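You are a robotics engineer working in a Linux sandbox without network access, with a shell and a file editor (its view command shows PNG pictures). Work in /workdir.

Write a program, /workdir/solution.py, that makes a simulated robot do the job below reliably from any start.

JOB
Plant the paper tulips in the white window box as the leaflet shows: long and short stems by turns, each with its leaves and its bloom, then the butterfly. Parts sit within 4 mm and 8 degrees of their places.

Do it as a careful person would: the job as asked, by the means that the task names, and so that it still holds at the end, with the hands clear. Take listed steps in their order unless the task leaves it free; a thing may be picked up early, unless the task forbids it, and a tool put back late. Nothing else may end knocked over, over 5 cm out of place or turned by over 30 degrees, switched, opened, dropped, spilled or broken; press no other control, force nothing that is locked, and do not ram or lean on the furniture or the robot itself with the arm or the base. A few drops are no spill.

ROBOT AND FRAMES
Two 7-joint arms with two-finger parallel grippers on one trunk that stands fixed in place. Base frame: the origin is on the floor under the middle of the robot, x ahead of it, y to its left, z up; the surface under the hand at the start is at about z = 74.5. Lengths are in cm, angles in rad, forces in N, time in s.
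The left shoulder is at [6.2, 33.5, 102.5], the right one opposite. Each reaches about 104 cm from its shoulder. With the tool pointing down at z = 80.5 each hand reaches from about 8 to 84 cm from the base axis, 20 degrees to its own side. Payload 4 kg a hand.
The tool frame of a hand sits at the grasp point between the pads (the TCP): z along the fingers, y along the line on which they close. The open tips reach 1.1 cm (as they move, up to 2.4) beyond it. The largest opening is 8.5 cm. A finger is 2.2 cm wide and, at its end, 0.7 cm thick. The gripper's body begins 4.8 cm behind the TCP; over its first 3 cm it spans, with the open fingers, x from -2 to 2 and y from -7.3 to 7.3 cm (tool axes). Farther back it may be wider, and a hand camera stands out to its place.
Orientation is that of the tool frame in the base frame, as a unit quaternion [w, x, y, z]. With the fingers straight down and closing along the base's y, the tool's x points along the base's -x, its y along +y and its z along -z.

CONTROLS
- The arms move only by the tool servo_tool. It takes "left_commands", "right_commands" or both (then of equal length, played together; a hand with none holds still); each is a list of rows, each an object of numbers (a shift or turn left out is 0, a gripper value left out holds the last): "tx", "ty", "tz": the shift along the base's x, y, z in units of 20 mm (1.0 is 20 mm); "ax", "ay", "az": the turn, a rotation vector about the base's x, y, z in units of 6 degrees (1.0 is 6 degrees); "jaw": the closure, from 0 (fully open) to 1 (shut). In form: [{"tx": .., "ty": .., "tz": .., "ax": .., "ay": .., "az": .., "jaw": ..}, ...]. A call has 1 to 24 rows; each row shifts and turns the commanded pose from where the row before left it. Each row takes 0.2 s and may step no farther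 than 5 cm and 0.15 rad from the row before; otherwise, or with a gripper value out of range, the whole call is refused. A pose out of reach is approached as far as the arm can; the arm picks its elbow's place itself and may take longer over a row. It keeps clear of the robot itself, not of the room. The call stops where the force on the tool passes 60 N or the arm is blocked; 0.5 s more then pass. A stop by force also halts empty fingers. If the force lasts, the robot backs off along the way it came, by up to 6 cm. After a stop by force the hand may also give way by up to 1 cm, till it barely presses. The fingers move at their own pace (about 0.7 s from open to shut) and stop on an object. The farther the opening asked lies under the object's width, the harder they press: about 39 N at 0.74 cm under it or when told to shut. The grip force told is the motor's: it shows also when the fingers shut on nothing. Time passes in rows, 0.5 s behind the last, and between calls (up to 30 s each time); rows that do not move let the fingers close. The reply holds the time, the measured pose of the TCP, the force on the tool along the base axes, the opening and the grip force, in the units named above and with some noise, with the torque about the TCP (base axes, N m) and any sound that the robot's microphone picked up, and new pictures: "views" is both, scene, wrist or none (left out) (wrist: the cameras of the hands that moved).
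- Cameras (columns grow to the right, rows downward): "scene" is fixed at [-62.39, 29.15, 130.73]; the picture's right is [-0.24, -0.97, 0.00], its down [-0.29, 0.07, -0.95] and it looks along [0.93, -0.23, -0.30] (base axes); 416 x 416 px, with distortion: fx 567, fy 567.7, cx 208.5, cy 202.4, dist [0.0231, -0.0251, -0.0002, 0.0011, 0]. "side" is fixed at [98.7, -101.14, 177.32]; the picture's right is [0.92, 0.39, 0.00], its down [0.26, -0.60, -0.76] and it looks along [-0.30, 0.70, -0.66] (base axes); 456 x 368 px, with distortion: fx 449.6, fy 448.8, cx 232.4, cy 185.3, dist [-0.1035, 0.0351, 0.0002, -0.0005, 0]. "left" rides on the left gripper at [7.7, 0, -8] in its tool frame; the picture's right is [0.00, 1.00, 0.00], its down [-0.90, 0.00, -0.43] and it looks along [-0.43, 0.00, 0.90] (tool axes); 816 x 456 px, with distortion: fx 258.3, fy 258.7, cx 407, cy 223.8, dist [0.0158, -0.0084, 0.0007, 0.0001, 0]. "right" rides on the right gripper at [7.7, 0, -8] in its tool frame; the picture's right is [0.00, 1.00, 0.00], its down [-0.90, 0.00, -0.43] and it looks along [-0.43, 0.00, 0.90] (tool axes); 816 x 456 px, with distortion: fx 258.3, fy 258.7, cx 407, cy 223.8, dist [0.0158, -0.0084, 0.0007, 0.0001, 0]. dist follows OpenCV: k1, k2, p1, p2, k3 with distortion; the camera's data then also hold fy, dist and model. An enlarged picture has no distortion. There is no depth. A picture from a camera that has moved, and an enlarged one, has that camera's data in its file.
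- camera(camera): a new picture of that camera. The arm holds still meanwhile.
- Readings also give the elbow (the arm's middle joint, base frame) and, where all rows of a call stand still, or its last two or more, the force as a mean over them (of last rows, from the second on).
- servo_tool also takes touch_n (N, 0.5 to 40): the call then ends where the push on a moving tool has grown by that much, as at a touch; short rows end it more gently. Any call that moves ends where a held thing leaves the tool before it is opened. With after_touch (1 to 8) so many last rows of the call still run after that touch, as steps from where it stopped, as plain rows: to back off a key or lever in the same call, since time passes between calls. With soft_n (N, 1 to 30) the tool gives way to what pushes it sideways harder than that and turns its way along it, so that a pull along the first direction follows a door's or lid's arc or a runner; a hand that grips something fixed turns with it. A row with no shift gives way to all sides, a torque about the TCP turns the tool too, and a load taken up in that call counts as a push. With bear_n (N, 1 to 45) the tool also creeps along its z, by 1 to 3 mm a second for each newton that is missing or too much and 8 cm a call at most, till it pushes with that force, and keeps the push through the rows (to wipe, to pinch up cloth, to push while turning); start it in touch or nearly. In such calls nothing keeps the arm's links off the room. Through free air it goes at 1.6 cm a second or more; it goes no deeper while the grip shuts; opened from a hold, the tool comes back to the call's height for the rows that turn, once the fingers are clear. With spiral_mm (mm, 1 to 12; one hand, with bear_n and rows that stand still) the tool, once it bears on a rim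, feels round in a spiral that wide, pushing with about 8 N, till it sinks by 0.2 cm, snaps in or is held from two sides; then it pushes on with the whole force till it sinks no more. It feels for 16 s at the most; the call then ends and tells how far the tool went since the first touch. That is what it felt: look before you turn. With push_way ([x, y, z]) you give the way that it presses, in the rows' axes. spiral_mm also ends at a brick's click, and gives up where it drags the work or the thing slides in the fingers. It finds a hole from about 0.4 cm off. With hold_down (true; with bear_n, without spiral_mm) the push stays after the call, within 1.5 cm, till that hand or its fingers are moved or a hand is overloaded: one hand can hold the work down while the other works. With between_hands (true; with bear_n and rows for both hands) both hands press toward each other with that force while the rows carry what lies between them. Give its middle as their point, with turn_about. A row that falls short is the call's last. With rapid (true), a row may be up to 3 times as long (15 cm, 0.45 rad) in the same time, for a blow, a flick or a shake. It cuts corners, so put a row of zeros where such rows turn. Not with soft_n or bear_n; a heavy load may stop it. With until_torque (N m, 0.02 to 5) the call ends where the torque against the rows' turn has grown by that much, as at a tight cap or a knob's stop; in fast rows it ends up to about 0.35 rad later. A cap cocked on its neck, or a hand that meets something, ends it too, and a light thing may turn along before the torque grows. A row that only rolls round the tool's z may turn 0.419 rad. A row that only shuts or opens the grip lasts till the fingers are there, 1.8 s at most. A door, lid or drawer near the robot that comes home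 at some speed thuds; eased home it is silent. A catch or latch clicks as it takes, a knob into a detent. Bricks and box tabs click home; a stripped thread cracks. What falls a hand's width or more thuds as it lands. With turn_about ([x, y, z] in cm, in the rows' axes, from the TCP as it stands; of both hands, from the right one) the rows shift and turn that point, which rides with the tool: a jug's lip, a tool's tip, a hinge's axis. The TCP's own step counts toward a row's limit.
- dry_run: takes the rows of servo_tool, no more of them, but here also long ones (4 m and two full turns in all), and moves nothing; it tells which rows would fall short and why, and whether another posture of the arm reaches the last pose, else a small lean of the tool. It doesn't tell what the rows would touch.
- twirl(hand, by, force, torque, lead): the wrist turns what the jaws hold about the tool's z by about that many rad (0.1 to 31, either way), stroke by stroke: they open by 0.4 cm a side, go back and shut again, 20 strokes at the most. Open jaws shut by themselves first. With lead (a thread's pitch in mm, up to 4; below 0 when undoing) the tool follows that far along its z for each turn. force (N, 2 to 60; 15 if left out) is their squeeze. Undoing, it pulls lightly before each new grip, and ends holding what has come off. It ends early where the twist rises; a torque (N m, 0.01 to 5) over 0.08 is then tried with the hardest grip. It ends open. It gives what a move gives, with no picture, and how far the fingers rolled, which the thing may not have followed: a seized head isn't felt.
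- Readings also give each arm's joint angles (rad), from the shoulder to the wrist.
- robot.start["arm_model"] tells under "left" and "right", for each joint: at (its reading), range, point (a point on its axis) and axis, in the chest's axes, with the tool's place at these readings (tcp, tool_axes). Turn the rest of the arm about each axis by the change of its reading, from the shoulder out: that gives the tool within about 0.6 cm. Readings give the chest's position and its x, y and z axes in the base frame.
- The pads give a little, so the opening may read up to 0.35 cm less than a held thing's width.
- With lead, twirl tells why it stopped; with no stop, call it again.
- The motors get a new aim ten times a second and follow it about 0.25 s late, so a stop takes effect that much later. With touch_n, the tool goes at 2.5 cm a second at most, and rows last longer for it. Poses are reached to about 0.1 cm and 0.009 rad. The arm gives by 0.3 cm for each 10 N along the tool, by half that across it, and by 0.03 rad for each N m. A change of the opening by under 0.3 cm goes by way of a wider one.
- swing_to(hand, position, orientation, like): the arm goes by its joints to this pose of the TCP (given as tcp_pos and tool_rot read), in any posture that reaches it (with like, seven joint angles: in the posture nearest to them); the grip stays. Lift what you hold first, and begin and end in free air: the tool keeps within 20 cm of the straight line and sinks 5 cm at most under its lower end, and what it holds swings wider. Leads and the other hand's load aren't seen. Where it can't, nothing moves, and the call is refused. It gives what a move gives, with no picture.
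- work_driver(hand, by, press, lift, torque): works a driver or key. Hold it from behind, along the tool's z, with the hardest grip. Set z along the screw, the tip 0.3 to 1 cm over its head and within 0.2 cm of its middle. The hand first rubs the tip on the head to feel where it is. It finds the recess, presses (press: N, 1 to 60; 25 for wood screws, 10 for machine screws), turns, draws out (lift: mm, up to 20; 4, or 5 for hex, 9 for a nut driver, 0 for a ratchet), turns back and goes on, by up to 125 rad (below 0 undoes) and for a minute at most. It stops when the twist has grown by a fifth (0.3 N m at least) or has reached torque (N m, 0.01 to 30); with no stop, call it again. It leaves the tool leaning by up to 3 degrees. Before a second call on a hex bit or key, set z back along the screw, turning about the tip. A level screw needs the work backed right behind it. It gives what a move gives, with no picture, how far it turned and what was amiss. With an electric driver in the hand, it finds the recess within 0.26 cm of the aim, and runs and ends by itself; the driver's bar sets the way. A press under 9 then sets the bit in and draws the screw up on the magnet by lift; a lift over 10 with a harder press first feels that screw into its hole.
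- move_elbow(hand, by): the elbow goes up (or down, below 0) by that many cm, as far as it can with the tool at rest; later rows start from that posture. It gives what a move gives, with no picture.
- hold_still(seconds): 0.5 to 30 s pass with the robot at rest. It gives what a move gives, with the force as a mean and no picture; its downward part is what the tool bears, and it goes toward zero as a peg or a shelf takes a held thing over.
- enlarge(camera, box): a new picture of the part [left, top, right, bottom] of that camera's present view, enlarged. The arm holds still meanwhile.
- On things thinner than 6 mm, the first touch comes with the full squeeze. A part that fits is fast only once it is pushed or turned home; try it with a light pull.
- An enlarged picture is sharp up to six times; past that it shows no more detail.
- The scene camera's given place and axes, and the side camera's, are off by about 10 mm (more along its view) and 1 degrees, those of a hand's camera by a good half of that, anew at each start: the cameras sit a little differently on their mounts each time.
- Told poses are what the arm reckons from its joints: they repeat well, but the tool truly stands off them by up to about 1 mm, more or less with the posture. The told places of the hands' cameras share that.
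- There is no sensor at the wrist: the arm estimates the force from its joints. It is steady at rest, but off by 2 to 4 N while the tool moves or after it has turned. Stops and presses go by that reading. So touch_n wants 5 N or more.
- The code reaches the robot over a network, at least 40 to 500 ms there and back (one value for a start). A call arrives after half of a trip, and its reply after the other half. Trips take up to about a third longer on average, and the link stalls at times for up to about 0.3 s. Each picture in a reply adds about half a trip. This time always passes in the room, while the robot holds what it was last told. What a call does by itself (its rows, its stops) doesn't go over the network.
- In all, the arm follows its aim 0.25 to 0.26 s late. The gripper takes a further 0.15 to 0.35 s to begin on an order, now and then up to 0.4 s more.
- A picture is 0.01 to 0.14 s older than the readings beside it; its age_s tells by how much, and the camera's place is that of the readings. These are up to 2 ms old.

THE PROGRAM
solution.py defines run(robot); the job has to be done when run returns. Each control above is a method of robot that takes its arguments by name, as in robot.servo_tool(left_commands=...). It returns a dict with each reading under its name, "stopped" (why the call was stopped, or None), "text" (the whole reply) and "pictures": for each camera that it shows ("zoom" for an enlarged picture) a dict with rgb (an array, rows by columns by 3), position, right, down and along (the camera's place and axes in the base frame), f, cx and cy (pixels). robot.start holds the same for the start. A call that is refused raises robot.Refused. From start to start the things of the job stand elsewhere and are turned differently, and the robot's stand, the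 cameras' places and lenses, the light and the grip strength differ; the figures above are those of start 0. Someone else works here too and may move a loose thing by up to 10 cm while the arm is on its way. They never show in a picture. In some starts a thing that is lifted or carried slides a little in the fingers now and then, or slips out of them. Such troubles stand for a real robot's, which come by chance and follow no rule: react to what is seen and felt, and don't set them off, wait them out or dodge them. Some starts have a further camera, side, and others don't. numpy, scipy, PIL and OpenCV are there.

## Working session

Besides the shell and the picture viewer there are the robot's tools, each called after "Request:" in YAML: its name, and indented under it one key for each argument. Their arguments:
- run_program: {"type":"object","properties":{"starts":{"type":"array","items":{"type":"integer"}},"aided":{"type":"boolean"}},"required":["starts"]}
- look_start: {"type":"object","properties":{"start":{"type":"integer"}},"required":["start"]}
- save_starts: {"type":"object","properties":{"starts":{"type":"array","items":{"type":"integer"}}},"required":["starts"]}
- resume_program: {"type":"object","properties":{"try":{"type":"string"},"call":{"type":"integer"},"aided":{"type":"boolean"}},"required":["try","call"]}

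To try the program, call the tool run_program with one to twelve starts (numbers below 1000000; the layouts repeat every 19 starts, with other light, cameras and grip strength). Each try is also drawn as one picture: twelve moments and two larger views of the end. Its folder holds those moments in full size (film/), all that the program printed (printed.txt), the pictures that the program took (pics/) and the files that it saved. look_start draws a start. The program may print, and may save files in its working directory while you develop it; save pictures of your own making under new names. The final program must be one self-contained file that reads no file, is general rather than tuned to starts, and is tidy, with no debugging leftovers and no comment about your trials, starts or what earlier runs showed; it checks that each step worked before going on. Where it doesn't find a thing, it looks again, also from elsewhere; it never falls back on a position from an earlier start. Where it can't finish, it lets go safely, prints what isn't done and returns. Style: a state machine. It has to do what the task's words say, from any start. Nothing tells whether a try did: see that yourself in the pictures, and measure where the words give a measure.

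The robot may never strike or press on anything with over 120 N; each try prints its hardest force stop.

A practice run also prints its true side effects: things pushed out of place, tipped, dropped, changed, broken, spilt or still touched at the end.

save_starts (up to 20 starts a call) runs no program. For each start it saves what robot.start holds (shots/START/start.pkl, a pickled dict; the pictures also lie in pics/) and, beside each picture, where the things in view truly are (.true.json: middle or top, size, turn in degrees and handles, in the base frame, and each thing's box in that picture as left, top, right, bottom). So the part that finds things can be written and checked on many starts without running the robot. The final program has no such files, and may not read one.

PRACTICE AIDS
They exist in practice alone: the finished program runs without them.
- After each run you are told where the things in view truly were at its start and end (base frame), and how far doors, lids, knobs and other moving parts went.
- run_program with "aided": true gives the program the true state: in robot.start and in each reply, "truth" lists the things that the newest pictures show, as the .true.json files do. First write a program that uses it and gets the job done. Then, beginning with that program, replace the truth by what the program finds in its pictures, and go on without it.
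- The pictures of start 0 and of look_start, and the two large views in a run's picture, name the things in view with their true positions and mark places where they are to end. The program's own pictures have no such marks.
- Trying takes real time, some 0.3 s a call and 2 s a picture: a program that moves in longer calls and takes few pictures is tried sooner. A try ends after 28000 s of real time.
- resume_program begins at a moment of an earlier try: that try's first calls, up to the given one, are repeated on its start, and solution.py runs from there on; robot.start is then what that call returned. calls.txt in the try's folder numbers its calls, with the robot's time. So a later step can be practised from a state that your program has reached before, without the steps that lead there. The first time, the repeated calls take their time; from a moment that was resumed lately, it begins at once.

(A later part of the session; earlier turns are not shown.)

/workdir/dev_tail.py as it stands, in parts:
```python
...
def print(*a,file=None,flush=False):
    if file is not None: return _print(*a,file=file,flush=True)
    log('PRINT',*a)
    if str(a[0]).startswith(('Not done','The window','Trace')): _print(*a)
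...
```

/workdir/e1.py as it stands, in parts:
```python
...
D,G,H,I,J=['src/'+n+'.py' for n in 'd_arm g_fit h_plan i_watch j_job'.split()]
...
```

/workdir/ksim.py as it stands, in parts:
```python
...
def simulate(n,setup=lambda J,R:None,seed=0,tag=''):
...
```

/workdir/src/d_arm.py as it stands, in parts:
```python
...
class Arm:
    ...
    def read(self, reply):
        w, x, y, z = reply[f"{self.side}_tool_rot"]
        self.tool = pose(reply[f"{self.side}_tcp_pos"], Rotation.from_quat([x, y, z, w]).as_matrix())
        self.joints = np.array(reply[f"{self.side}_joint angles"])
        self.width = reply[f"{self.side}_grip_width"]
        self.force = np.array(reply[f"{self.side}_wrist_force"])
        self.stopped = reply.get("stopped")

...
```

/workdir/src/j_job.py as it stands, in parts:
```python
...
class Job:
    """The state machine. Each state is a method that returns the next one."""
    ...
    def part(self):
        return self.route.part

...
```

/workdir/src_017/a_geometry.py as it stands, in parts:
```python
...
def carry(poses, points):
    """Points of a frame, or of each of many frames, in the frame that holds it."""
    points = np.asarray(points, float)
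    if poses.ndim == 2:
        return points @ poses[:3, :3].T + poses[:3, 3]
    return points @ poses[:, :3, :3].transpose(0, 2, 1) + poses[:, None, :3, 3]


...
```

```bash
cd /workdir && cat tmp/a.txt | tail -8 | cut -c1-200; cat > t57.py <<'E'
exec(open('ksim.py').read().split("if __name__")[0])
f=Job.bring
def bring(J):
    a=len(RB.carry);s=RB.swings;t=time.process_time();nx=f(J);c=np.array(RB.carry[a:]).reshape(-1,3)
    edge=c[c[:,1]<-14]
    print('%-12s from %s to %s top %.0f edge-top %.0f swings %d cpu %.1f'%(J.part.name,c[0].round(),c[-1].round(),c[:,2].max(),edge[:,2].max(initial=0),RB.swings-s,time.process_time()-t),file=sys.stderr);return nx
bring.__name__='bring';Job.bring=bring
for n in sys.argv[1:]: print(simulate(int(n))[1])
E
(OMP_NUM_THREADS=1 timeout 300 python t57.py 3 > tmp/a.txt 2>&1 &) ; OMP_NUM_THREADS=1 timeout 300 python t57.py 6 2>&1; sleep 12; cat tmp/a.txt
```

```text
OK  L3 picks 17 t 705 swings 31 gap (0.28, 'grasp', 'leaf pair') carry n 721 z 20/34 off 0.00 cpu 73 {'heldswing': 3}
  pick butterfly[-18  -7   1] l c16.1 w0.8 t20 a-43
    -> [-14  -6   0] up1.0 t70 a150
OK  L17 picks 18 t 671 swings 14 gap (0.63, 'push_home', 'leaf pair') carry n 702 z 18/36 off 0.00 cpu 86 
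  pick leaf pair[45 -3  3] r c7.0 w0.7 t36 a86
    -> [35 -8  0] up1.0 t36 a58
  pick butterfly[-22   3   0] l c14.4 w0.8 t18 a-63
    -> [-14  -6   0] up1.0 t70 a-44
long stem    from [-13.  -1.  13.] to [ 0. -0. 16.] top 16 edge-top 0 swings 0 cpu 0.1
long stem    from [-14.   3.  14.] to [11. -0. 16.] top 34 edge-top 0 swings 0 cpu 0.4
long stem    from [-13.  -6.  13.] to [22. -0. 16.] top 25 edge-top 0 swings 0 cpu 0.3
short stem   from [-14. -12.  12.] to [ 6. -0. 14.] top 15 edge-top 0 swings 0 cpu 0.3
short stem   from [-14. -16.  12.] to [17. -0. 14.] top 15 edge-top 15 swings 0 cpu 0.3
leaf pair    from [ 50. -19.   5.] to [ 0.  0. 21.] top 25 edge-top 16 swings 0 cpu 0.4
leaf pair    from [ 14. -10.   6.] to [ 6.  0. 18.] top 22 edge-top 0 swings 0 cpu 0.3
leaf pair    from [ 32. -11.   6.] to [11. -0. 21.] top 37 edge-top 0 swings 0 cpu 0.3
leaf pair    from [ 39. -21.   6.] to [16. -0. 18.] top 27 edge-top 14 swings 0 cpu 0.3
leaf pair    from [47. -8.  6.] to [22. -0. 21.] top 30 edge-top 0 swings 0 cpu 0.4
yellow bloom from [ -3. -16.   5.] to [ 5. -0. 18.] top 22 edge-top 7 swings 0 cpu 0.3
purple bloom from [  3. -10.   5.] to [17.  0. 18.] top 27 edge-top 0 swings 0 cpu 0.3
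red bloom    from [ 22. -12.   5.] to [ 0. -0. 21.] top 30 edge-top 0 swings 0 cpu 0.3
pink bloom   from [ 31. -18.   5.] to [11.  0. 21.] top 30 edge-top 10 swings 0 cpu 0.3
orange bloom from [ 15. -21.   6.] to [22. -0. 21.] top 25 edge-top 13 swings 0 cpu 0.3
butterfly    from [-19.  -5.   5.] to [-14.  -7.  13.] top 17 edge-top 0 swings 0 cpu 0.4
butterfly    from [-14.  -8.  12.] to [28. -0. 15.] top 31 edge-top 0 swings 0 cpu 1.2
OK  L6 picks 17 t 647 swings 11 gap (0.66, 'push_home', 'leaf pair') carry n 667 z 19/37 off 0.00 cpu 61 {'refused': 3}
long stem    from [-13.  -1.  13.] to [ 0. -0. 16.] top 16 edge-top 0 swings 0 cpu 0.1
long stem    from [-14.   3.  14.] to [11. -0. 16.] top 32 edge-top 0 swings 0 cpu 0.4
long stem    from [-13.  -6.  13.] to [22. -0. 16.] top 34 edge-top 0 swings 0 cpu 0.3
short stem   from [-14. -12.  12.] to [ 6. -0. 14.] top 15 edge-top 0 swings 0 cpu 0.3
short stem   from [-14. -17.  12.] to [17. -0. 14.] top 15 edge-top 15 swings 0 cpu 0.4
leaf pair    from [ 15. -20.   6.] to [-0. -OK  L1 picks 21 t 790 swings 23 gap (0.11, 'bring', 'butterfly') carry n 779 z 17/37 off 0.00 cpu 129 {'refused': 3}
  pick leaf pair[18  7  3] r c6.5 w0.7 t25 a40 CLEAR
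    -> [ 10 -11   0] up1.0 t25 a32
  pick butterfly[8 7 1] l c16.2 w0.8 t35 a-22 CLEAR
    -> [32 -6  1] up0.1 t34 a33
  pick leaf pair[48 -5  3] r c6.9 w0.7 t36 a61
    -> [ 10 -11   0] up1.0 t36 a58
  pick leaf pair[39 16  3] r c7.0 w0.7 t48 a57
    -> [37 -1  0] up1.0 t48 a46
  pick butterfly[ 26 -10   1] r c9.7 w0.8 t50 a33
    -> [-14 -17   0] up1.0 t35 a-30
op 0 swings 0 cpu 0.6
red bloom    from [ 22. -11.   6.] to [-0.  0. 21.] top 30 edge-top 0 swings 0 cpu 0.3
pink bloom   from [ 29. -21.   6.] to [11.  0. 21.] top 25 edge-top 13 swings 0 cpu 0.2
orange bloom from [13. -9.  6.] to [22.  0. 21.] top 25 edge-top 0 swings 1 cpu 0.5
butterfly    from [-18.  -7.   6.] to [-14.  -6.  13.] top 13 edge-top 0 swings 0 cpu 0.6
butterfly    from [-15.  -6.  13.] to [28. -0. 15.] top 31 edge-top 0 swings 0 cpu 1.2
OK  L3 picks 17 t 705 swings 31 gap (0.28, 'grasp', 'leaf pair') carry n 721 z 20/34 off 0.00 cpu 66 {'heldswing': 3}
```

```bash
cd /workdir; ls; wc -l src/*; cat build.sh; cat dev_tail.py
```

```text
brief.sh
build.sh
dev_tail.py
dev_tail1.py
e.py
e1.py
e2.py
e3.py
ed.py
ksim.py
lib0.py
log.txt
mont.py
off.py
pics
runs
shots
solution.py
src
src_017
src_v1
start0
t1.py
t10.py
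t11.py
t12.py
t13.py
t14.py
t15.py
t16.py
t17.py
t18.py
t19.py
t2.py
t20.py
t21.py
t22.py
t23.py
t24.py
t25.py
t26.py
t27.py
t28.py
t29.py
t3.py
t30.py
t31.py
t32.py
t33.py
t34.py
t35.py
t4.py
t40.py
t41.py
t42.py
t43.py
t44.py
t45.py
t46.py
t47.py
t48.py
t49.py
t5.py
t50.py
t51.py
t52.py
t53.py
t54.py
t55.py
t56.py
t57.py
t6.py
t7.py
t8.py
t9.py
tmp
tri.py
   141 src/a_geometry.py
   139 src/b_robot.py
   273 src/c_kit.py
   286 src/d_arm.py
   112 src/e_view.py
   113 src/f_box.py
   363 src/g_fit.py
   414 src/h_plan.py
   141 src/i_watch.py
   473 src/j_job.py
  2455 total
#!/bin/bash
cd /workdir; cat src/[a-z]_*.py > solution.py
[ "$1" = final ] || cat dev_tail.py >> solution.py
python -c "import ast;ast.parse(open('solution.py').read())"; python -m pyflakes solution.py 2>/dev/null | head; wc -l solution.py


import pickle, time, traceback
np.set_printoptions(precision=2,suppress=True,linewidth=200)
LIMIT=2600;DROPS=4
LOG=open('log.txt','w');EV=[]
def log(*a):
    print(*a,file=LOG,flush=True)
_print=print
def print(*a,file=None,flush=False):
    if file is not None: return _print(*a,file=file,flush=True)
    log('PRINT',*a)
    if str(a[0]).startswith(('Not done','The window','Trace')): _print(*a)
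class Proxy:
    def __init__(s,r): s.r=r;s.start=r.start;s.Refused=r.Refused;s.n=0;s.t=0;s.truth=None
    def __getattr__(s,name):
        def f(**k):
            s.n+=1
            if s.t>LIMIT: raise RuntimeError('dev time limit')
            j0=JOB.arm.joints
            try:
                R=getattr(s.r,name)(**k)
                if name=='swing_to': EV.append(('swing',s.n,k['hand'],j0,k['like'],True,JOB.hold,JOB.arm.width))
            except s.r.Refused as e: name=='swing_to' and EV.append(('swing',s.n,k['hand'],j0,k['like'],False,JOB.hold,JOB.arm.width));log('   refused',s.n,name,str(e)[:150]);raise
            s.t=R.get('time',s.t)
            if R.get('truth') is not None and name=='enlarge': s.truth=R['truth']
            side='left' if 'left_commands' in k or k.get('hand')=='left' else 'right'
            if R.get('stopped'): log('   stop',s.n,str(R['stopped']).split(': ',1)[-1][:40],np.array(R[side+'_tcp_pos']),np.array(R[side+'_wrist_force']))
            if 'heard' in R.get('text',''): log('   sound',s.n,[l for l in R['text'].split('\n') if 'heard' in l])
            if name!='enlarge': EV.append(('move',s.n,side,R[side+'_tcp_pos'],R[side+'_wrist_force'],R[side+'_grip_width'],R[side+'_joint angles'],R[side+'_tool_rot']))
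            return R
        return f
def terr(part,P=None):
    P=part.place if P is None else P
    T=RB.truth
    if isinstance(T,dict): T=T.get('things')
    if not T or P is None: return ''
    key={'long':'long','shor':'short','leaf':'leaf','butt':'butterfly'}.get(part.name[:4],part.colour)
    T=[t for t in T if key in t['name']]
    if not T: return 'notruth'
    c=carry(P,(part.shape.corners.min(0)+part.shape.corners.max(0))/2)
    t=min(T,key=lambda t:length(np.array(t['centre'])-c))
    return 'err %s tilt %.1f/%s yaw %.0f/%s'%(c-t['centre'],np.degrees(np.arccos(np.clip(P[2,2],-1,1))),t.get('tilt'),np.degrees(np.arctan2(P[1,0],P[0,0])),t.get('yaw'))
def kp(J,p): return carry(inverse(J.scene.kit),p).round(1)
def desc(J,T):
    z=J.scene.kit[:3,:3].T@T[:3,2];return 'tilt %d az %d'%(np.degrees(np.arccos(-z[2])),np.degrees(np.arctan2(z[1],z[0])))
_photo=Arm.photograph
def photo(self,points=None):
    v=_photo(self,points);v.n=RB.n
    EV.append(('view',RB.n,dict(opening=v.opening,focal=v.focal,centre=v.centre,told=v.told,size=v.size),self.side,JOB.scene.kit,[p.place for p in JOB.scene.parts],self.camera_error,JOB.route and JOB.scene.parts.index(JOB.part),RB.truth))
    return v
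Arm.photograph=photo
_tr=Arm.travel;NW=[]
def travel(self,goal,obstacles,opening=None,load=None,then=(),low=False):
    st=(RB.n,self.side,self.tool,self.joints,self.width,goal,obstacles.solids.blocks,obstacles.points,opening,load,then)
    try: _tr(self,goal,obstacles,opening,load,then,low)
    except NoWay:
        if low or len(then)>3 or load is None and len(then)>2: raise
        log('   noway',len(NW),RB.n);NW.append(st)
        if len(NW)<40: pickle.dump(NW,open('noway.pkl','wb'))
        raise
Arm.travel=travel
_fh=fit_held
def fit_held(view,part,scene):
    P=_fh(view,part,scene)
    if P is None: log('   held',view.n,'None');return P
    t=Sight(view,part,P,scene).tally(P);d=inverse(view.tool)
    log('   held',view.n,'%d/%d %.2f'%(t.agreeing,t.failing,t.shown),'foot',(d@P-d@part.place)[:3,3],'rot',np.degrees(rotation_between(d@part.place,d@P)).round(1),terr(part,P))
    return P
ST={'state':'','pending':None,'n':0,'plan':None}
_play=Arm.play
def let_go(self):
    o=self.opening;_play(self,[self.jaw(self.width+2.5),{'tx':0.},{'tx':0.},{'tx':0.}]);_play(self,[self.jaw(o),{'tx':0.},{'tx':0.}])
    ST['pending']=None;log('   FORCED DROP',JOB.part.name,kp(JOB,self.tool[:3,3]));self.stopped='forced drop';return False
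def play(self,rows,**o):
    if ST['pending'] is not None and JOB.hold is not None:
        if ST['state']=='aim': return let_go(self)
        if ST['state']=='bring':
            if ST['pending']<len(rows):
                _play(self,rows[:ST['pending']]);return let_go(self)
            ST['pending']-=len(rows)
    return _play(self,rows,**o)
Arm.play=play
def wrap(name):
    f=getattr(Job,name)
    def g(J,*a):
        t0=time.process_time();n0=RB.n;ST['state']=name
        if name=='lift' and DROPS and J.route.goal:
            if ST['plan'] is None: ST['rng']=np.random.default_rng(int(1e4*abs(J.scene.kit[0,3]))%9973);ST['plan']=set(ST['rng'].choice(18,DROPS,replace=False))
            ST['pending']=int(ST['rng'].integers(1,22)) if ST['n'] in ST['plan'] else None;ST['n']+=1
        try: nx=f(J,*a)
        except Setback as e: log(n0,'%.0fs'%RB.t,name,'SETBACK',e);raise
        except (ValueError,LookupError): log('BUG',traceback.format_exc());raise
        x='';S=J.scene
        if name in('survey','inspect','hunt'): x='missing %s'%[p.name for p in S.missing()]
        if name=='survey': x+=' kit %s %.2f cam %s %s'%(S.kit[:3,3],np.degrees(np.arctan2(S.kit[1,0],S.kit[0,0])),J.arm.camera_error[:3,3],np.degrees(rotation_between(np.eye(4),J.arm.camera_error)))
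        if name=='choose':
            if nx==J.take_arm: k=J.picks[0];x='%s %s cost %.1f %s w %s %s%s'%(J.part.name,kp(J,J.part.middle),k.cost,k.arm.side,k.grip.width,desc(J,k.tool),' TWIST' if isinstance(J.route,Twist) else '' if J.route.goal else ' RESCUE' if isinstance(J.route,Rescue) else ' CLEAR')+' up %.2f'%J.part.place[2,2]
            else: x='-> %s %s'%(nx.__name__,[(p.name,kp(J,p.middle)) for p in S.located() if p.doubted])
        if name=='verify': x=nx.__name__+' '+terr(J.part)
        if name=='grasp': x='width %.2f'%J.arm.width
        if name=='bring': x=nx.__name__+(' goal ' if J.station is J.route.goal else ' stage %s up %.2f '%(kp(J,J.spot[:3,3]),J.spot[2,2]))+desc(J,J.spot@inverse(J.hold))
        if name=='aim' and J.mouth is not None: x='mouth %s'%(J.mouth-J.spot[:3,3])
        if name in('push_home',) or name=='insert' and nx!=J.push_home: x='%s left %s f %s'%(nx.__name__,(J.arm.tool@J.hold-J.spot)[:3,3],J.arm.force)
        if name=='release': x='%s %s %s'%(len(J.part.sights),[np.array(t.errors(J.part,S)) for t in TASKS if t.name==J.part.name and t.errors(J.part,S)[0]<3],terr(J.part))
        c=time.process_time()-t0
        if x or c>3: log(n0,'%.0fs'%RB.t,name,x,'cpu %.0f'%c if c>3 else '')
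        if name in('release','finish','survey'): pickle.dump(EV,open('ev.pkl','wb'))
        return nx
    g.__name__=name;setattr(Job,name,g)
for _n in 'find_box survey inspect hunt choose take_arm approach verify grasp twist lift bring aim insert push_home try_again set_down put_down release recover finish'.split(): wrap(_n)
def run(robot):
    global RB,JOB
    RB=Proxy(robot);JOB=Job(RB)
    if 'DEV_SETUP' in globals(): DEV_SETUP(JOB)
    try: JOB.run()
    except Exception: log(traceback.format_exc());_print(traceback.format_exc()[-400:])
    pickle.dump(EV,open('ev.pkl','wb'))
```

```bash
cd /workdir; cat src/j_job.py
```

```text
# ---------------------------------------------------------------------------------------------
# The job

STATE_LIMIT, TRIES_A_TASK, HUNTS_IN_A_ROW = 700, 18, 3
PARKING = {"right": (24, -52, 114), "left": (24, 52, 114)}
OVERVIEWS = [((40, -14, 114), 15, 25), ((58, -16, 114), 15, 30), ((44, -6, 114), 0, 0),
             ((44, -20, 114), -20, 30), ((44, 0, 114), 45, 30), ((34, -8, 112), 10, 10)]
PROBES = [[np.zeros(3), *(carry(spin, radius * X) for spin in turns_about_z(count))]
          for radius, count in ((0, 0), (0.25, 6), (0.45, 8))]


class Once:
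    """Lets something be done once to each part at each place."""

    def __init__(self):
        self.done = []

    def take(self, part):
        """Whether it is due; from now on it is not."""
        due = not any(other is part and part.shape.distance(place, part.place) < 1 for other, place in self.done)
        if due:
            self.done.append((part, part.place))
        return due

    def forget(self, part):
        self.done = [(other, place) for other, place in self.done if other is not part]


class Job:
    """The state machine. Each state is a method that returns the next one."""

    def __init__(self, robot):
        self.scene = Scene()
        self.arms = [Arm(robot, "right"), Arm(robot, "left")]
        self.tries = Counter()
        self.views, self.hunts, self.surveys = [], 0, 0
        self.reviewed, self.cleared, self.foreseen = Once(), Once(), Once()
        self.route = self.picks = self.pick = None
        self.failed = []
        self.hold = self.station = self.spot = self.mouth = None
        self.misses = self.mishaps = 0

    def run(self):
        state = self.clear_hands
        for count in range(STATE_LIMIT + 20):
            if count >= STATE_LIMIT and self.hold is None:
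                state = self.finish
            try:
                state = state()
            except (Setback, ValueError, LookupError) as setback:
                print(f"{state.__name__}: {setback}")
                state = self.recover
            if state is None:
                return

    @property
    def part(self):
        return self.route.part

    # Finding things

    def clear_hands(self):
        for arm in self.arms:
            arm.glide([moved(arm.tool, (PARKING[arm.side][2] - arm.tool[2, 3]) * Z)], opening=2.0)
        left = self.arms[1]
        left.parked = left.glide([pose(PARKING["left"], left.tool[:3, :3])])
        return self.find_box

    def find_box(self):
        self.scene.kit = None
        self.surveys += 1
        for overview in OVERVIEWS[self.surveys - 1:]:
            try:
                self.arm.travel(hand_pose(*overview), self.scene.obstacles())
            except NoWay:
                continue
            self.views = [self.arm.photograph()]
            self.scene.kit = find_kit(self.views[0])
            if self.scene.kit is not None:
                return self.survey
        print("the window box is not in sight")
        return self.finish

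    def survey(self):
        scene = self.scene
        self.views = tour(self.arm, scene, table_points(scene), 6, self.views)
        self.views += tour(self.arm, scene, carry(scene.kit, HOLES), 6)
        scene.kit = calibrate(self.arm, self.views, scene.kit, HOLES, kit_is_known=False)
        reconsider(scene, self.views)
        return self.choose

    def inspect(self):
        """Looks afresh at the doubted parts and round them."""
        around = [carry(spin, 7 * X) for spin in turns_about_z(6)]
        doubted = [part for part in self.scene.located() if part.doubted]
        points = np.vstack([np.vstack([Shape.thin_out(part.points, 1.8), part.middle + around]) for part in doubted])
        self.views = tour(self.arm, self.scene, points, 3 + len(doubted) // 5)
        reconsider(self.scene, self.views, doubted)
        if any(part.place is None for part in doubted):
            self.hunts = 0
        return self.choose

    def hunt(self):
        """Looks for the missing parts all over the table."""
        self.hunts += 1
        self.views = tour(self.arm, self.scene, table_points(self.scene), 4, self.views[-10:])
        reconsider(self.scene, self.views)
        return self.choose

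    # Deciding

    def choose(self):
        scene = self.scene
        if any(part.doubted for part in scene.located()):
            return self.inspect
        if scene.missing() and self.hunts < HUNTS_IN_A_ROW:
            return self.hunt
        for task in TASKS:
            if not task.doer(scene) and (not task.stem or task.stem.doer(scene)) and self.tries[task] < TRIES_A_TASK:
                self.tries[task] += 1
                return self.plan(task)
        return self.inspect if self.review(self.planted()) else self.finish

    def planted(self):
        return [part for part in (task.doer(self.scene) for task in TASKS) if part]

    def plan(self, task):
        scene, goal, planted = self.scene, self.scene.kit @ task.place, self.planted()
        spare = [part for part in scene.located(but=planted) if part.name == task.name]
        askew = [part for part in spare if length((part.place - goal)[:2, 3]) < 1.5]
        if self.review(askew):
            return self.inspect
        seated = [part for part in askew if scene.mouth(part, part.place) is not None and abs((part.place - goal)[2, 3]) < 1.5]
        self.route, self.picks = self.best_of([Twist(scene, self.arms, part, goal) for part in seated], roundabout=False)
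        if self.picks:
            return self.take_arm
        routes = [Route(scene, self.arms, part, goal) for part in askew or spare]
        self.route, self.picks = self.best_of(routes, roundabout=False)
        if not self.picks or self.picks[0].cost > 6:
            self.route, self.picks = self.best_of(routes, roundabout=True)
        if not self.picks and self.review(askew or spare):
            return self.inspect
        wanted = (self.route or routes[0]).part if routes else None
        in_the_way = wanted and self.in_the_way(wanted, goal, planted)
        for route in self.last_resorts(in_the_way, [] if self.picks else askew or spare):
            picks = route.picks(True, self.failed)
            if picks:
                self.route, self.picks = route, picks
                break
        if not self.picks:
            self.tries[task] = TRIES_A_TASK
            raise Setback(f"no way to fetch a {task.name}")
        return self.take_arm

    def last_resorts(self, in_the_way, out_of_reach):
        """Routes that move a part which is in the way, or that rescue one which no proper grip reaches."""
        if in_the_way:
            yield Route(self.scene, self.arms, in_the_way)
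        for part in out_of_reach + [in_the_way] * bool(in_the_way):
            yield Rescue(self.scene, self.arms, part)

    def review(self, parts):
        """Doubts those of the parts that have not had a second look where they are; True if there are any."""
        for part in parts:
            part.doubted = self.reviewed.take(part)
        return any(part.doubted for part in parts)

    def best_of(self, routes, roundabout):
        best = None, []
        for route in routes:
            picks = route.picks(roundabout, self.failed)
            if picks and (not best[1] or picks[0].cost < best[1][0].cost):
                best = route, picks
            if roundabout and picks and picks[0].cost < 15:
                break
        return best

    def in_the_way(self, part, goal, planted):
        """A part that has to be moved before this one is planted, or None."""
        scene = self.scene
        above = part_above(scene, part, part.place) or part_above(scene, part, goal)
        if above:
            return above
        loose = [other for other in scene.located(but=[part, *planted]) if other.shape not in STEMS]
        if not self.picks:
            near = sorted(loose, key=lambda other: length(other.middle - part.middle))
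            return next((other for other in near if length(other.middle - part.middle) < 10 and self.cleared.take(other)), None)
        return next((other for other in loose if self.foreseen.take(other) and self.will_be_walled_in(other)), None)

    def will_be_walled_in(self, part):
        """Whether the parts that are planted before this one will leave the hand no good grip on it."""
        scene = self.scene
        last = max(number for number, task in enumerate(TASKS) if task.name == part.name)
        planted = [carry(scene.kit @ task.place, task.shape.points) for task in TASKS[:last]]
        costs = []
        for more in (planted, ()):
            obstacles = scene.obstacles(but=scene.parts, more=more)
            station = Station.of(part, scene, obstacles)
            grips = grips_for(part.shape)
            cost = access(self.arms, part.shape.symmetries, [station], grips, obstacles)[1][:, 0].min(-1)
            costs.append((cost + [[grip.cost + arm.reluctance for grip in grips] for arm in self.arms]).min())
        return costs[0] > costs[1] + 4

    # Fetching a part

    def take_arm(self):
        """Parks the other arm, and calibrates this one's camera when it is first used."""
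        wanted = self.picks[0].arm
        if wanted is not self.arm:
            self.park(self.arm)
            self.arm = wanted
        if not wanted.calibrated:
            holes, views = free_holes(self.scene), []
            for count in (5, 3, 3):
                views = tour(wanted, self.scene, carry(self.scene.kit, holes), count, views)
                try:
                    calibrate(wanted, views, self.scene.kit, holes, kit_is_known=True)
                    align_camera(wanted, views, self.scene)
                    return self.approach
                except Setback as setback:
                    print(f"{wanted.side} camera: {setback}")
            self.park(wanted)
            self.arms.remove(wanted)
            return self.choose
        return self.approach

    def park(self, arm):
        if not arm.parked:
            for heading in (0, 90, -90, 180):
                try:
                    arm.travel(hand_pose(PARKING[arm.side], heading, 0), self.scene.obstacles())
                except NoWay:
                    continue
                arm.parked = True
                return
            raise NoWay(f"no way to park the {arm.side} arm")

    def approach(self):
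        """Brings the open fingers before the part, by choice in a posture that can carry it all the way."""
        arm, route = self.arm, self.route
        picks = [pick for pick in self.picks if pick.arm is arm and pick.cost < self.picks[0].cost + 4]
        whole = ((pick, sequel) for pick in picks if pick.cost < picks[0].cost + 1 for sequel in route.sequels(pick))
        for self.pick, sequel in chain(whole, [(pick, None) for pick in picks]):
            tool = self.pick.tool
            try:
                arm.travel(backed(tool, STAND_OFF), self.scene.obstacles(), self.pick.grip.opening,
                           then=[tool, *(sequel or route.origin.way_out(tool))])
                return self.verify
            except NoWay:
                self.failed += [] if sequel else [self.pick]
        raise NoWay(f"no way to the {self.part.name}")

    def verify(self):
        """Checks that the part and its neighbours are still in their places, and trims the pick."""
        part, scene, planned = self.part, self.scene, self.part.place
        view = look(self.arm, scene)
        if part.sights and not part.doubted:
            part.place = part.shape.most_like(refit(part, planned, part.sights, scene), planned)
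            tally = Sight(view, part, part.place, scene).tally(part.place, 0.1 + part.leeway)
            if tally.shown > 0.2 and not tally.confirms:
                part.doubt(view)
        if any(other.doubted for other in scene.located()) or part.shape.distance(planned, part.place) > 0.7:
            self.foreseen.forget(part)
            self.cleared.forget(part)
            return self.choose
        if part.shape not in STEMS or part.place[2, 2] > 0.95:
            self.pick.tool = part.place @ inverse(planned) @ self.pick.tool
        return self.grasp

    def grasp(self):
        arm, part, tool, grip = self.arm, self.part, self.pick.tool, self.pick.grip
        self.failed.append(self.pick)
        arm.glide([backed(tool, STAND_OFF - 1)], pace=1.0)
        arm.settle(backed(tool, STAND_OFF - 1), np.zeros(3), 0.12)
        part.doubted = True
        if not arm.glide([tool], pace=0.5, touch_n=10):
            raise Setback(f"the fingers met something before the {part.name}")
        arm.settle(tool, np.zeros(3), 0.12)
        arm.set_fingers(0 if isinstance(self.route, Rescue) else grip.width - 0.7)
        if not self.grips_something() or arm.width > grip.width + 0.3:
            raise Setback(f"the fingers did not close on the {part.name}")
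        part.place = arm.tool @ grip.lining_up @ inverse(arm.tool) @ part.place
        if part.shape not in RODS and part.place[2, 2] > 0.99:
            part.place = fit_gripped(arm.photograph(part.points), part, self.scene)
        self.hold, self.misses, self.mishaps = inverse(arm.tool) @ part.place, 0, 0
        part.doubted, part.sights, part.alarms = False, [], []
        self.reviewed.forget(part)
        return self.twist if isinstance(self.route, Twist) else self.lift

    def twist(self):
        """Sets the part straight where it sits."""
        arm, course = self.arm, self.route.course(self.pick, self.arm.tool)
        if arm.glide(course, pace=0.7, touch_n=10):
            arm.settle(course[-1], self.hold[:3, 3], 0.1)
        self.station = self.route.origin
        return self.release

    def lift(self):
        if not self.arm.glide(self.route.origin.way_out(self.arm.tool), pace=0.5, touch_n=25):
            raise Setback(f"the {self.part.name} did not come up freely")
        self.see_hold(close=False)
        return self.bring

    def grips_something(self):
        return self.arm.width > self.arm.opening + 0.12

    def see_hold(self, close):
        """Measures how the part sits in the fingers. Returns the view."""
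        arm, part = self.arm, self.part
        arm.play([{"tx": 0.0}])
        part.place = arm.tool @ self.hold
        if not self.grips_something():
            raise Setback(f"the {part.name} has slipped out")
        for enlarged in ([True, False] if close else [False]):
            view = arm.photograph([*part.points, *self.points_to_aim_by()]) if enlarged else look(arm, self.scene, part)
            place = fit_held(view, part, self.scene)
            if place is not None:
                if close or part.shape.distance(place, part.place) > 1.2:
                    part.place, self.hold = place, inverse(arm.tool) @ place
                return view
        raise Setback(f"the {part.name} does not show in the fingers")

    def points_to_aim_by(self):
        mouth = self.scene.mouth(self.part, self.spot)
        return [] if mouth is None else mouth + 0.8 * SIGNS * (1, 1, 0)

    # Putting it in its place

    def bring(self):
        """Carries the part to above its goal, else to a way station, else back to where it was."""
        arm, part, origin = self.arm, self.part, self.route.origin
        grip = replace(self.pick.grip, hold=inverse(self.hold), for_planting=self.pick.grip.for_planting and self.misses < len(PROBES))
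        load = carry(self.hold, part.shape.points)
        lists = chain(self.route.drops(arm, grip, arm.tool) if self.mishaps < 2 else [], [[(origin, origin.place @ grip.hold)]])
        for low, (station, tool) in (option for drops in lists for option in product((True, False), drops)):
            self.station, self.spot = station, tool @ self.hold
            try:
                arm.travel(self.hover(), self.route.obstacles, load=load, then=[tool, backed(tool, STAND_OFF)], low=low)
            except NoWay:
                continue
            if station is self.route.goal and self.pick in self.failed:
                self.failed.remove(self.pick)
            self.misses = 0
            return self.put_down if self.mishaps > 2 or isinstance(self.route, Rescue) else self.aim
        return self.put_down

    def hover(self):
        """The tool pose that holds the part above its spot; a rod so high that its hole shows."""
        in_hole = self.part.shape in RODS and self.scene.mouth(self.part, self.spot) is not None
        return moved(self.spot, self.station.lift + (2.0 if in_hole else 0.3) * Z) @ inverse(self.hold)

    def aim(self):
        """Looks closely at the part above its spot, and sets it straight."""
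        arm, part, scene = self.arm, self.part, self.scene
        for _ in range(3):
            expected = self.hold
            view = self.see_hold(close=True)
            if part.shape.distance(self.hold, expected) < 1.0:
                break
            tool = self.spot @ inverse(self.hold)
            if self.route.obstacles.hand_gap(np.array([tool, self.hover()]), self.pick.grip.opening).min() < 0.15:
                return self.bring
            arm.travel(self.hover(), self.route.obstacles, load=carry(self.hold, part.shape.points))
        self.mouth = scene.mouth(part, self.spot)
        if self.mouth is not None and part.shape in RODS:
            pixel = hole_pixel(view, self.mouth, 0.35)
            if pixel is not None:
                self.mouth = view.on_level(pixel[None], self.mouth[2])[0]
        return self.set_down if self.mouth is None else self.insert

    def insert(self):
        """Feels the part into its hole or onto its stem, and pushes it home."""
        arm, part = self.arm, self.part
        home, foot = self.spot @ inverse(self.hold), self.hold[:3, 3]
        entry = moved(home, self.mouth - self.spot[:3, 3])
        for probe in PROBES[self.misses]:
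            above = moved(entry, probe + 0.8 * Z)
            arm.glide([above], pace=0.5, touch_n=10)
            arm.settle(above, foot)
            if arm.sink(entry[2, 3] - 1.3, 0.15, 6):
                break
            arm.glide([moved(arm.tool, (above[2, 3] - arm.tool[2, 3]) * Z)], pace=0.5)
        else:
            return self.try_again
        return self.push_home

    def push_home(self):
        """Takes the part down to its place. One that jams is held more lightly, so that it can right itself."""
        arm, part, home = self.arm, self.part, self.spot @ inverse(self.hold)
        entered = arm.tool[2, 3]
        if part.shape not in RODS:
            arm.glide([moved(home, 0.6 * Z)], pace=0.5, touch_n=10)
        for touch in (6, 12, 12):
            arm.sink(home[2, 3] + 0.5, 0.3, touch)
            arm.sink(home[2, 3] - (0.05 if part.shape is LEAF else 0.8), 0.15, touch)
            if arm.tool[2, 3] < home[2, 3] + 0.3:
                return self.release
            if part.shape is LEAF and touch > 6 and arm.opening < arm.width - 0.4:
                arm.set_fingers(arm.width - 0.1)
        threaded = part.shape is LEAF or part.shape in RODS and arm.tool[2, 3] < entered - 0.6
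        return self.release if threaded else self.try_again

    def try_again(self):
        arm = self.arm
        print(f"the {self.part.name} did not go home")
        self.misses += 1
        if not arm.glide([moved(arm.tool, (self.hover()[2, 3] - arm.tool[2, 3]) * Z)], pace=0.5, touch_n=25):
            raise Setback(f"the {self.part.name} did not come up freely")
        return self.aim if self.misses < len(PROBES) else self.bring

    def set_down(self):
        tool = self.spot @ inverse(self.hold)
        self.arm.glide([moved(tool, 0.7 * Z)], pace=0.5, touch_n=8)
        self.arm.sink(tool[2, 3] - 0.1, 0.15, 6)
        return self.release

    def put_down(self):
        """Lowers the part where the hand is, until it touches."""
        self.arm.sink(self.scene.kit[2, 3] - 3, 0.4, 6)
        self.station = Station(self.arm.tool @ self.hold, np.zeros(3))
        return self.release

    def release(self):
        """Lets go, draws back, and checks where the part is."""
        arm, part, scene = self.arm, self.part, self.scene
        part.place, self.hold = self.station.settling @ arm.tool @ self.hold, None
        arm.set_fingers(self.pick.grip.opening)
        part.doubted = True
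        if not arm.glide([backed(arm.tool, STAND_OFF)], pace=0.5, touch_n=12):
            raise Setback(f"the fingers did not come away from the {part.name}")
        part.doubted, part.sights, part.place = False, [], scene.threaded(part, part.place)
        look(arm, scene)
        if not part.sights or part.place[2, 2] < 0.97:
            part.doubted = True
            return self.choose
        seen = refit(part, part.place, part.sights, scene)
        if self.station is not self.route.goal or part.shape.distance(seen, part.place) > 0.5:
            part.place = seen
        return self.choose

    # Setbacks, and the end

    def recover(self):
        arm = self.arm
        if not self.arms[0].calibrated:
            return self.find_box
        if self.hold is not None:
            arm.play([{"tx": 0.0}] * 3)
            self.part.place = arm.tool @ self.hold
            self.mishaps += 1
            if self.grips_something():
                return self.bring if self.mishaps < 4 else self.put_down
            self.hold, self.part.doubted = None, True
        if self.pick is not None and arm.width < self.pick.grip.opening - 0.4:
            arm.set_fingers(self.pick.grip.opening)
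        if self.scene.obstacles().hand_gap(arm.tool[None], arm.width)[0] < 1.5:
            arm.withdraw(-STAND_OFF * arm.tool[:3, 2], self.scene.obstacles(but=self.scene.parts))
        return self.choose

    def finish(self):
        if self.scene.kit is not None:
            try:
                self.park(self.arm)
            except Setback as setback:
                print(setback)
        undone = [f"{task.name} at hole {task.hole + 1}" for task in TASKS if self.scene.kit is None or not task.doer(self.scene)]
        print("Not done: " + ", ".join(undone) if undone else "The window box is planted.")


def run(robot):
    Job(robot).run()
```

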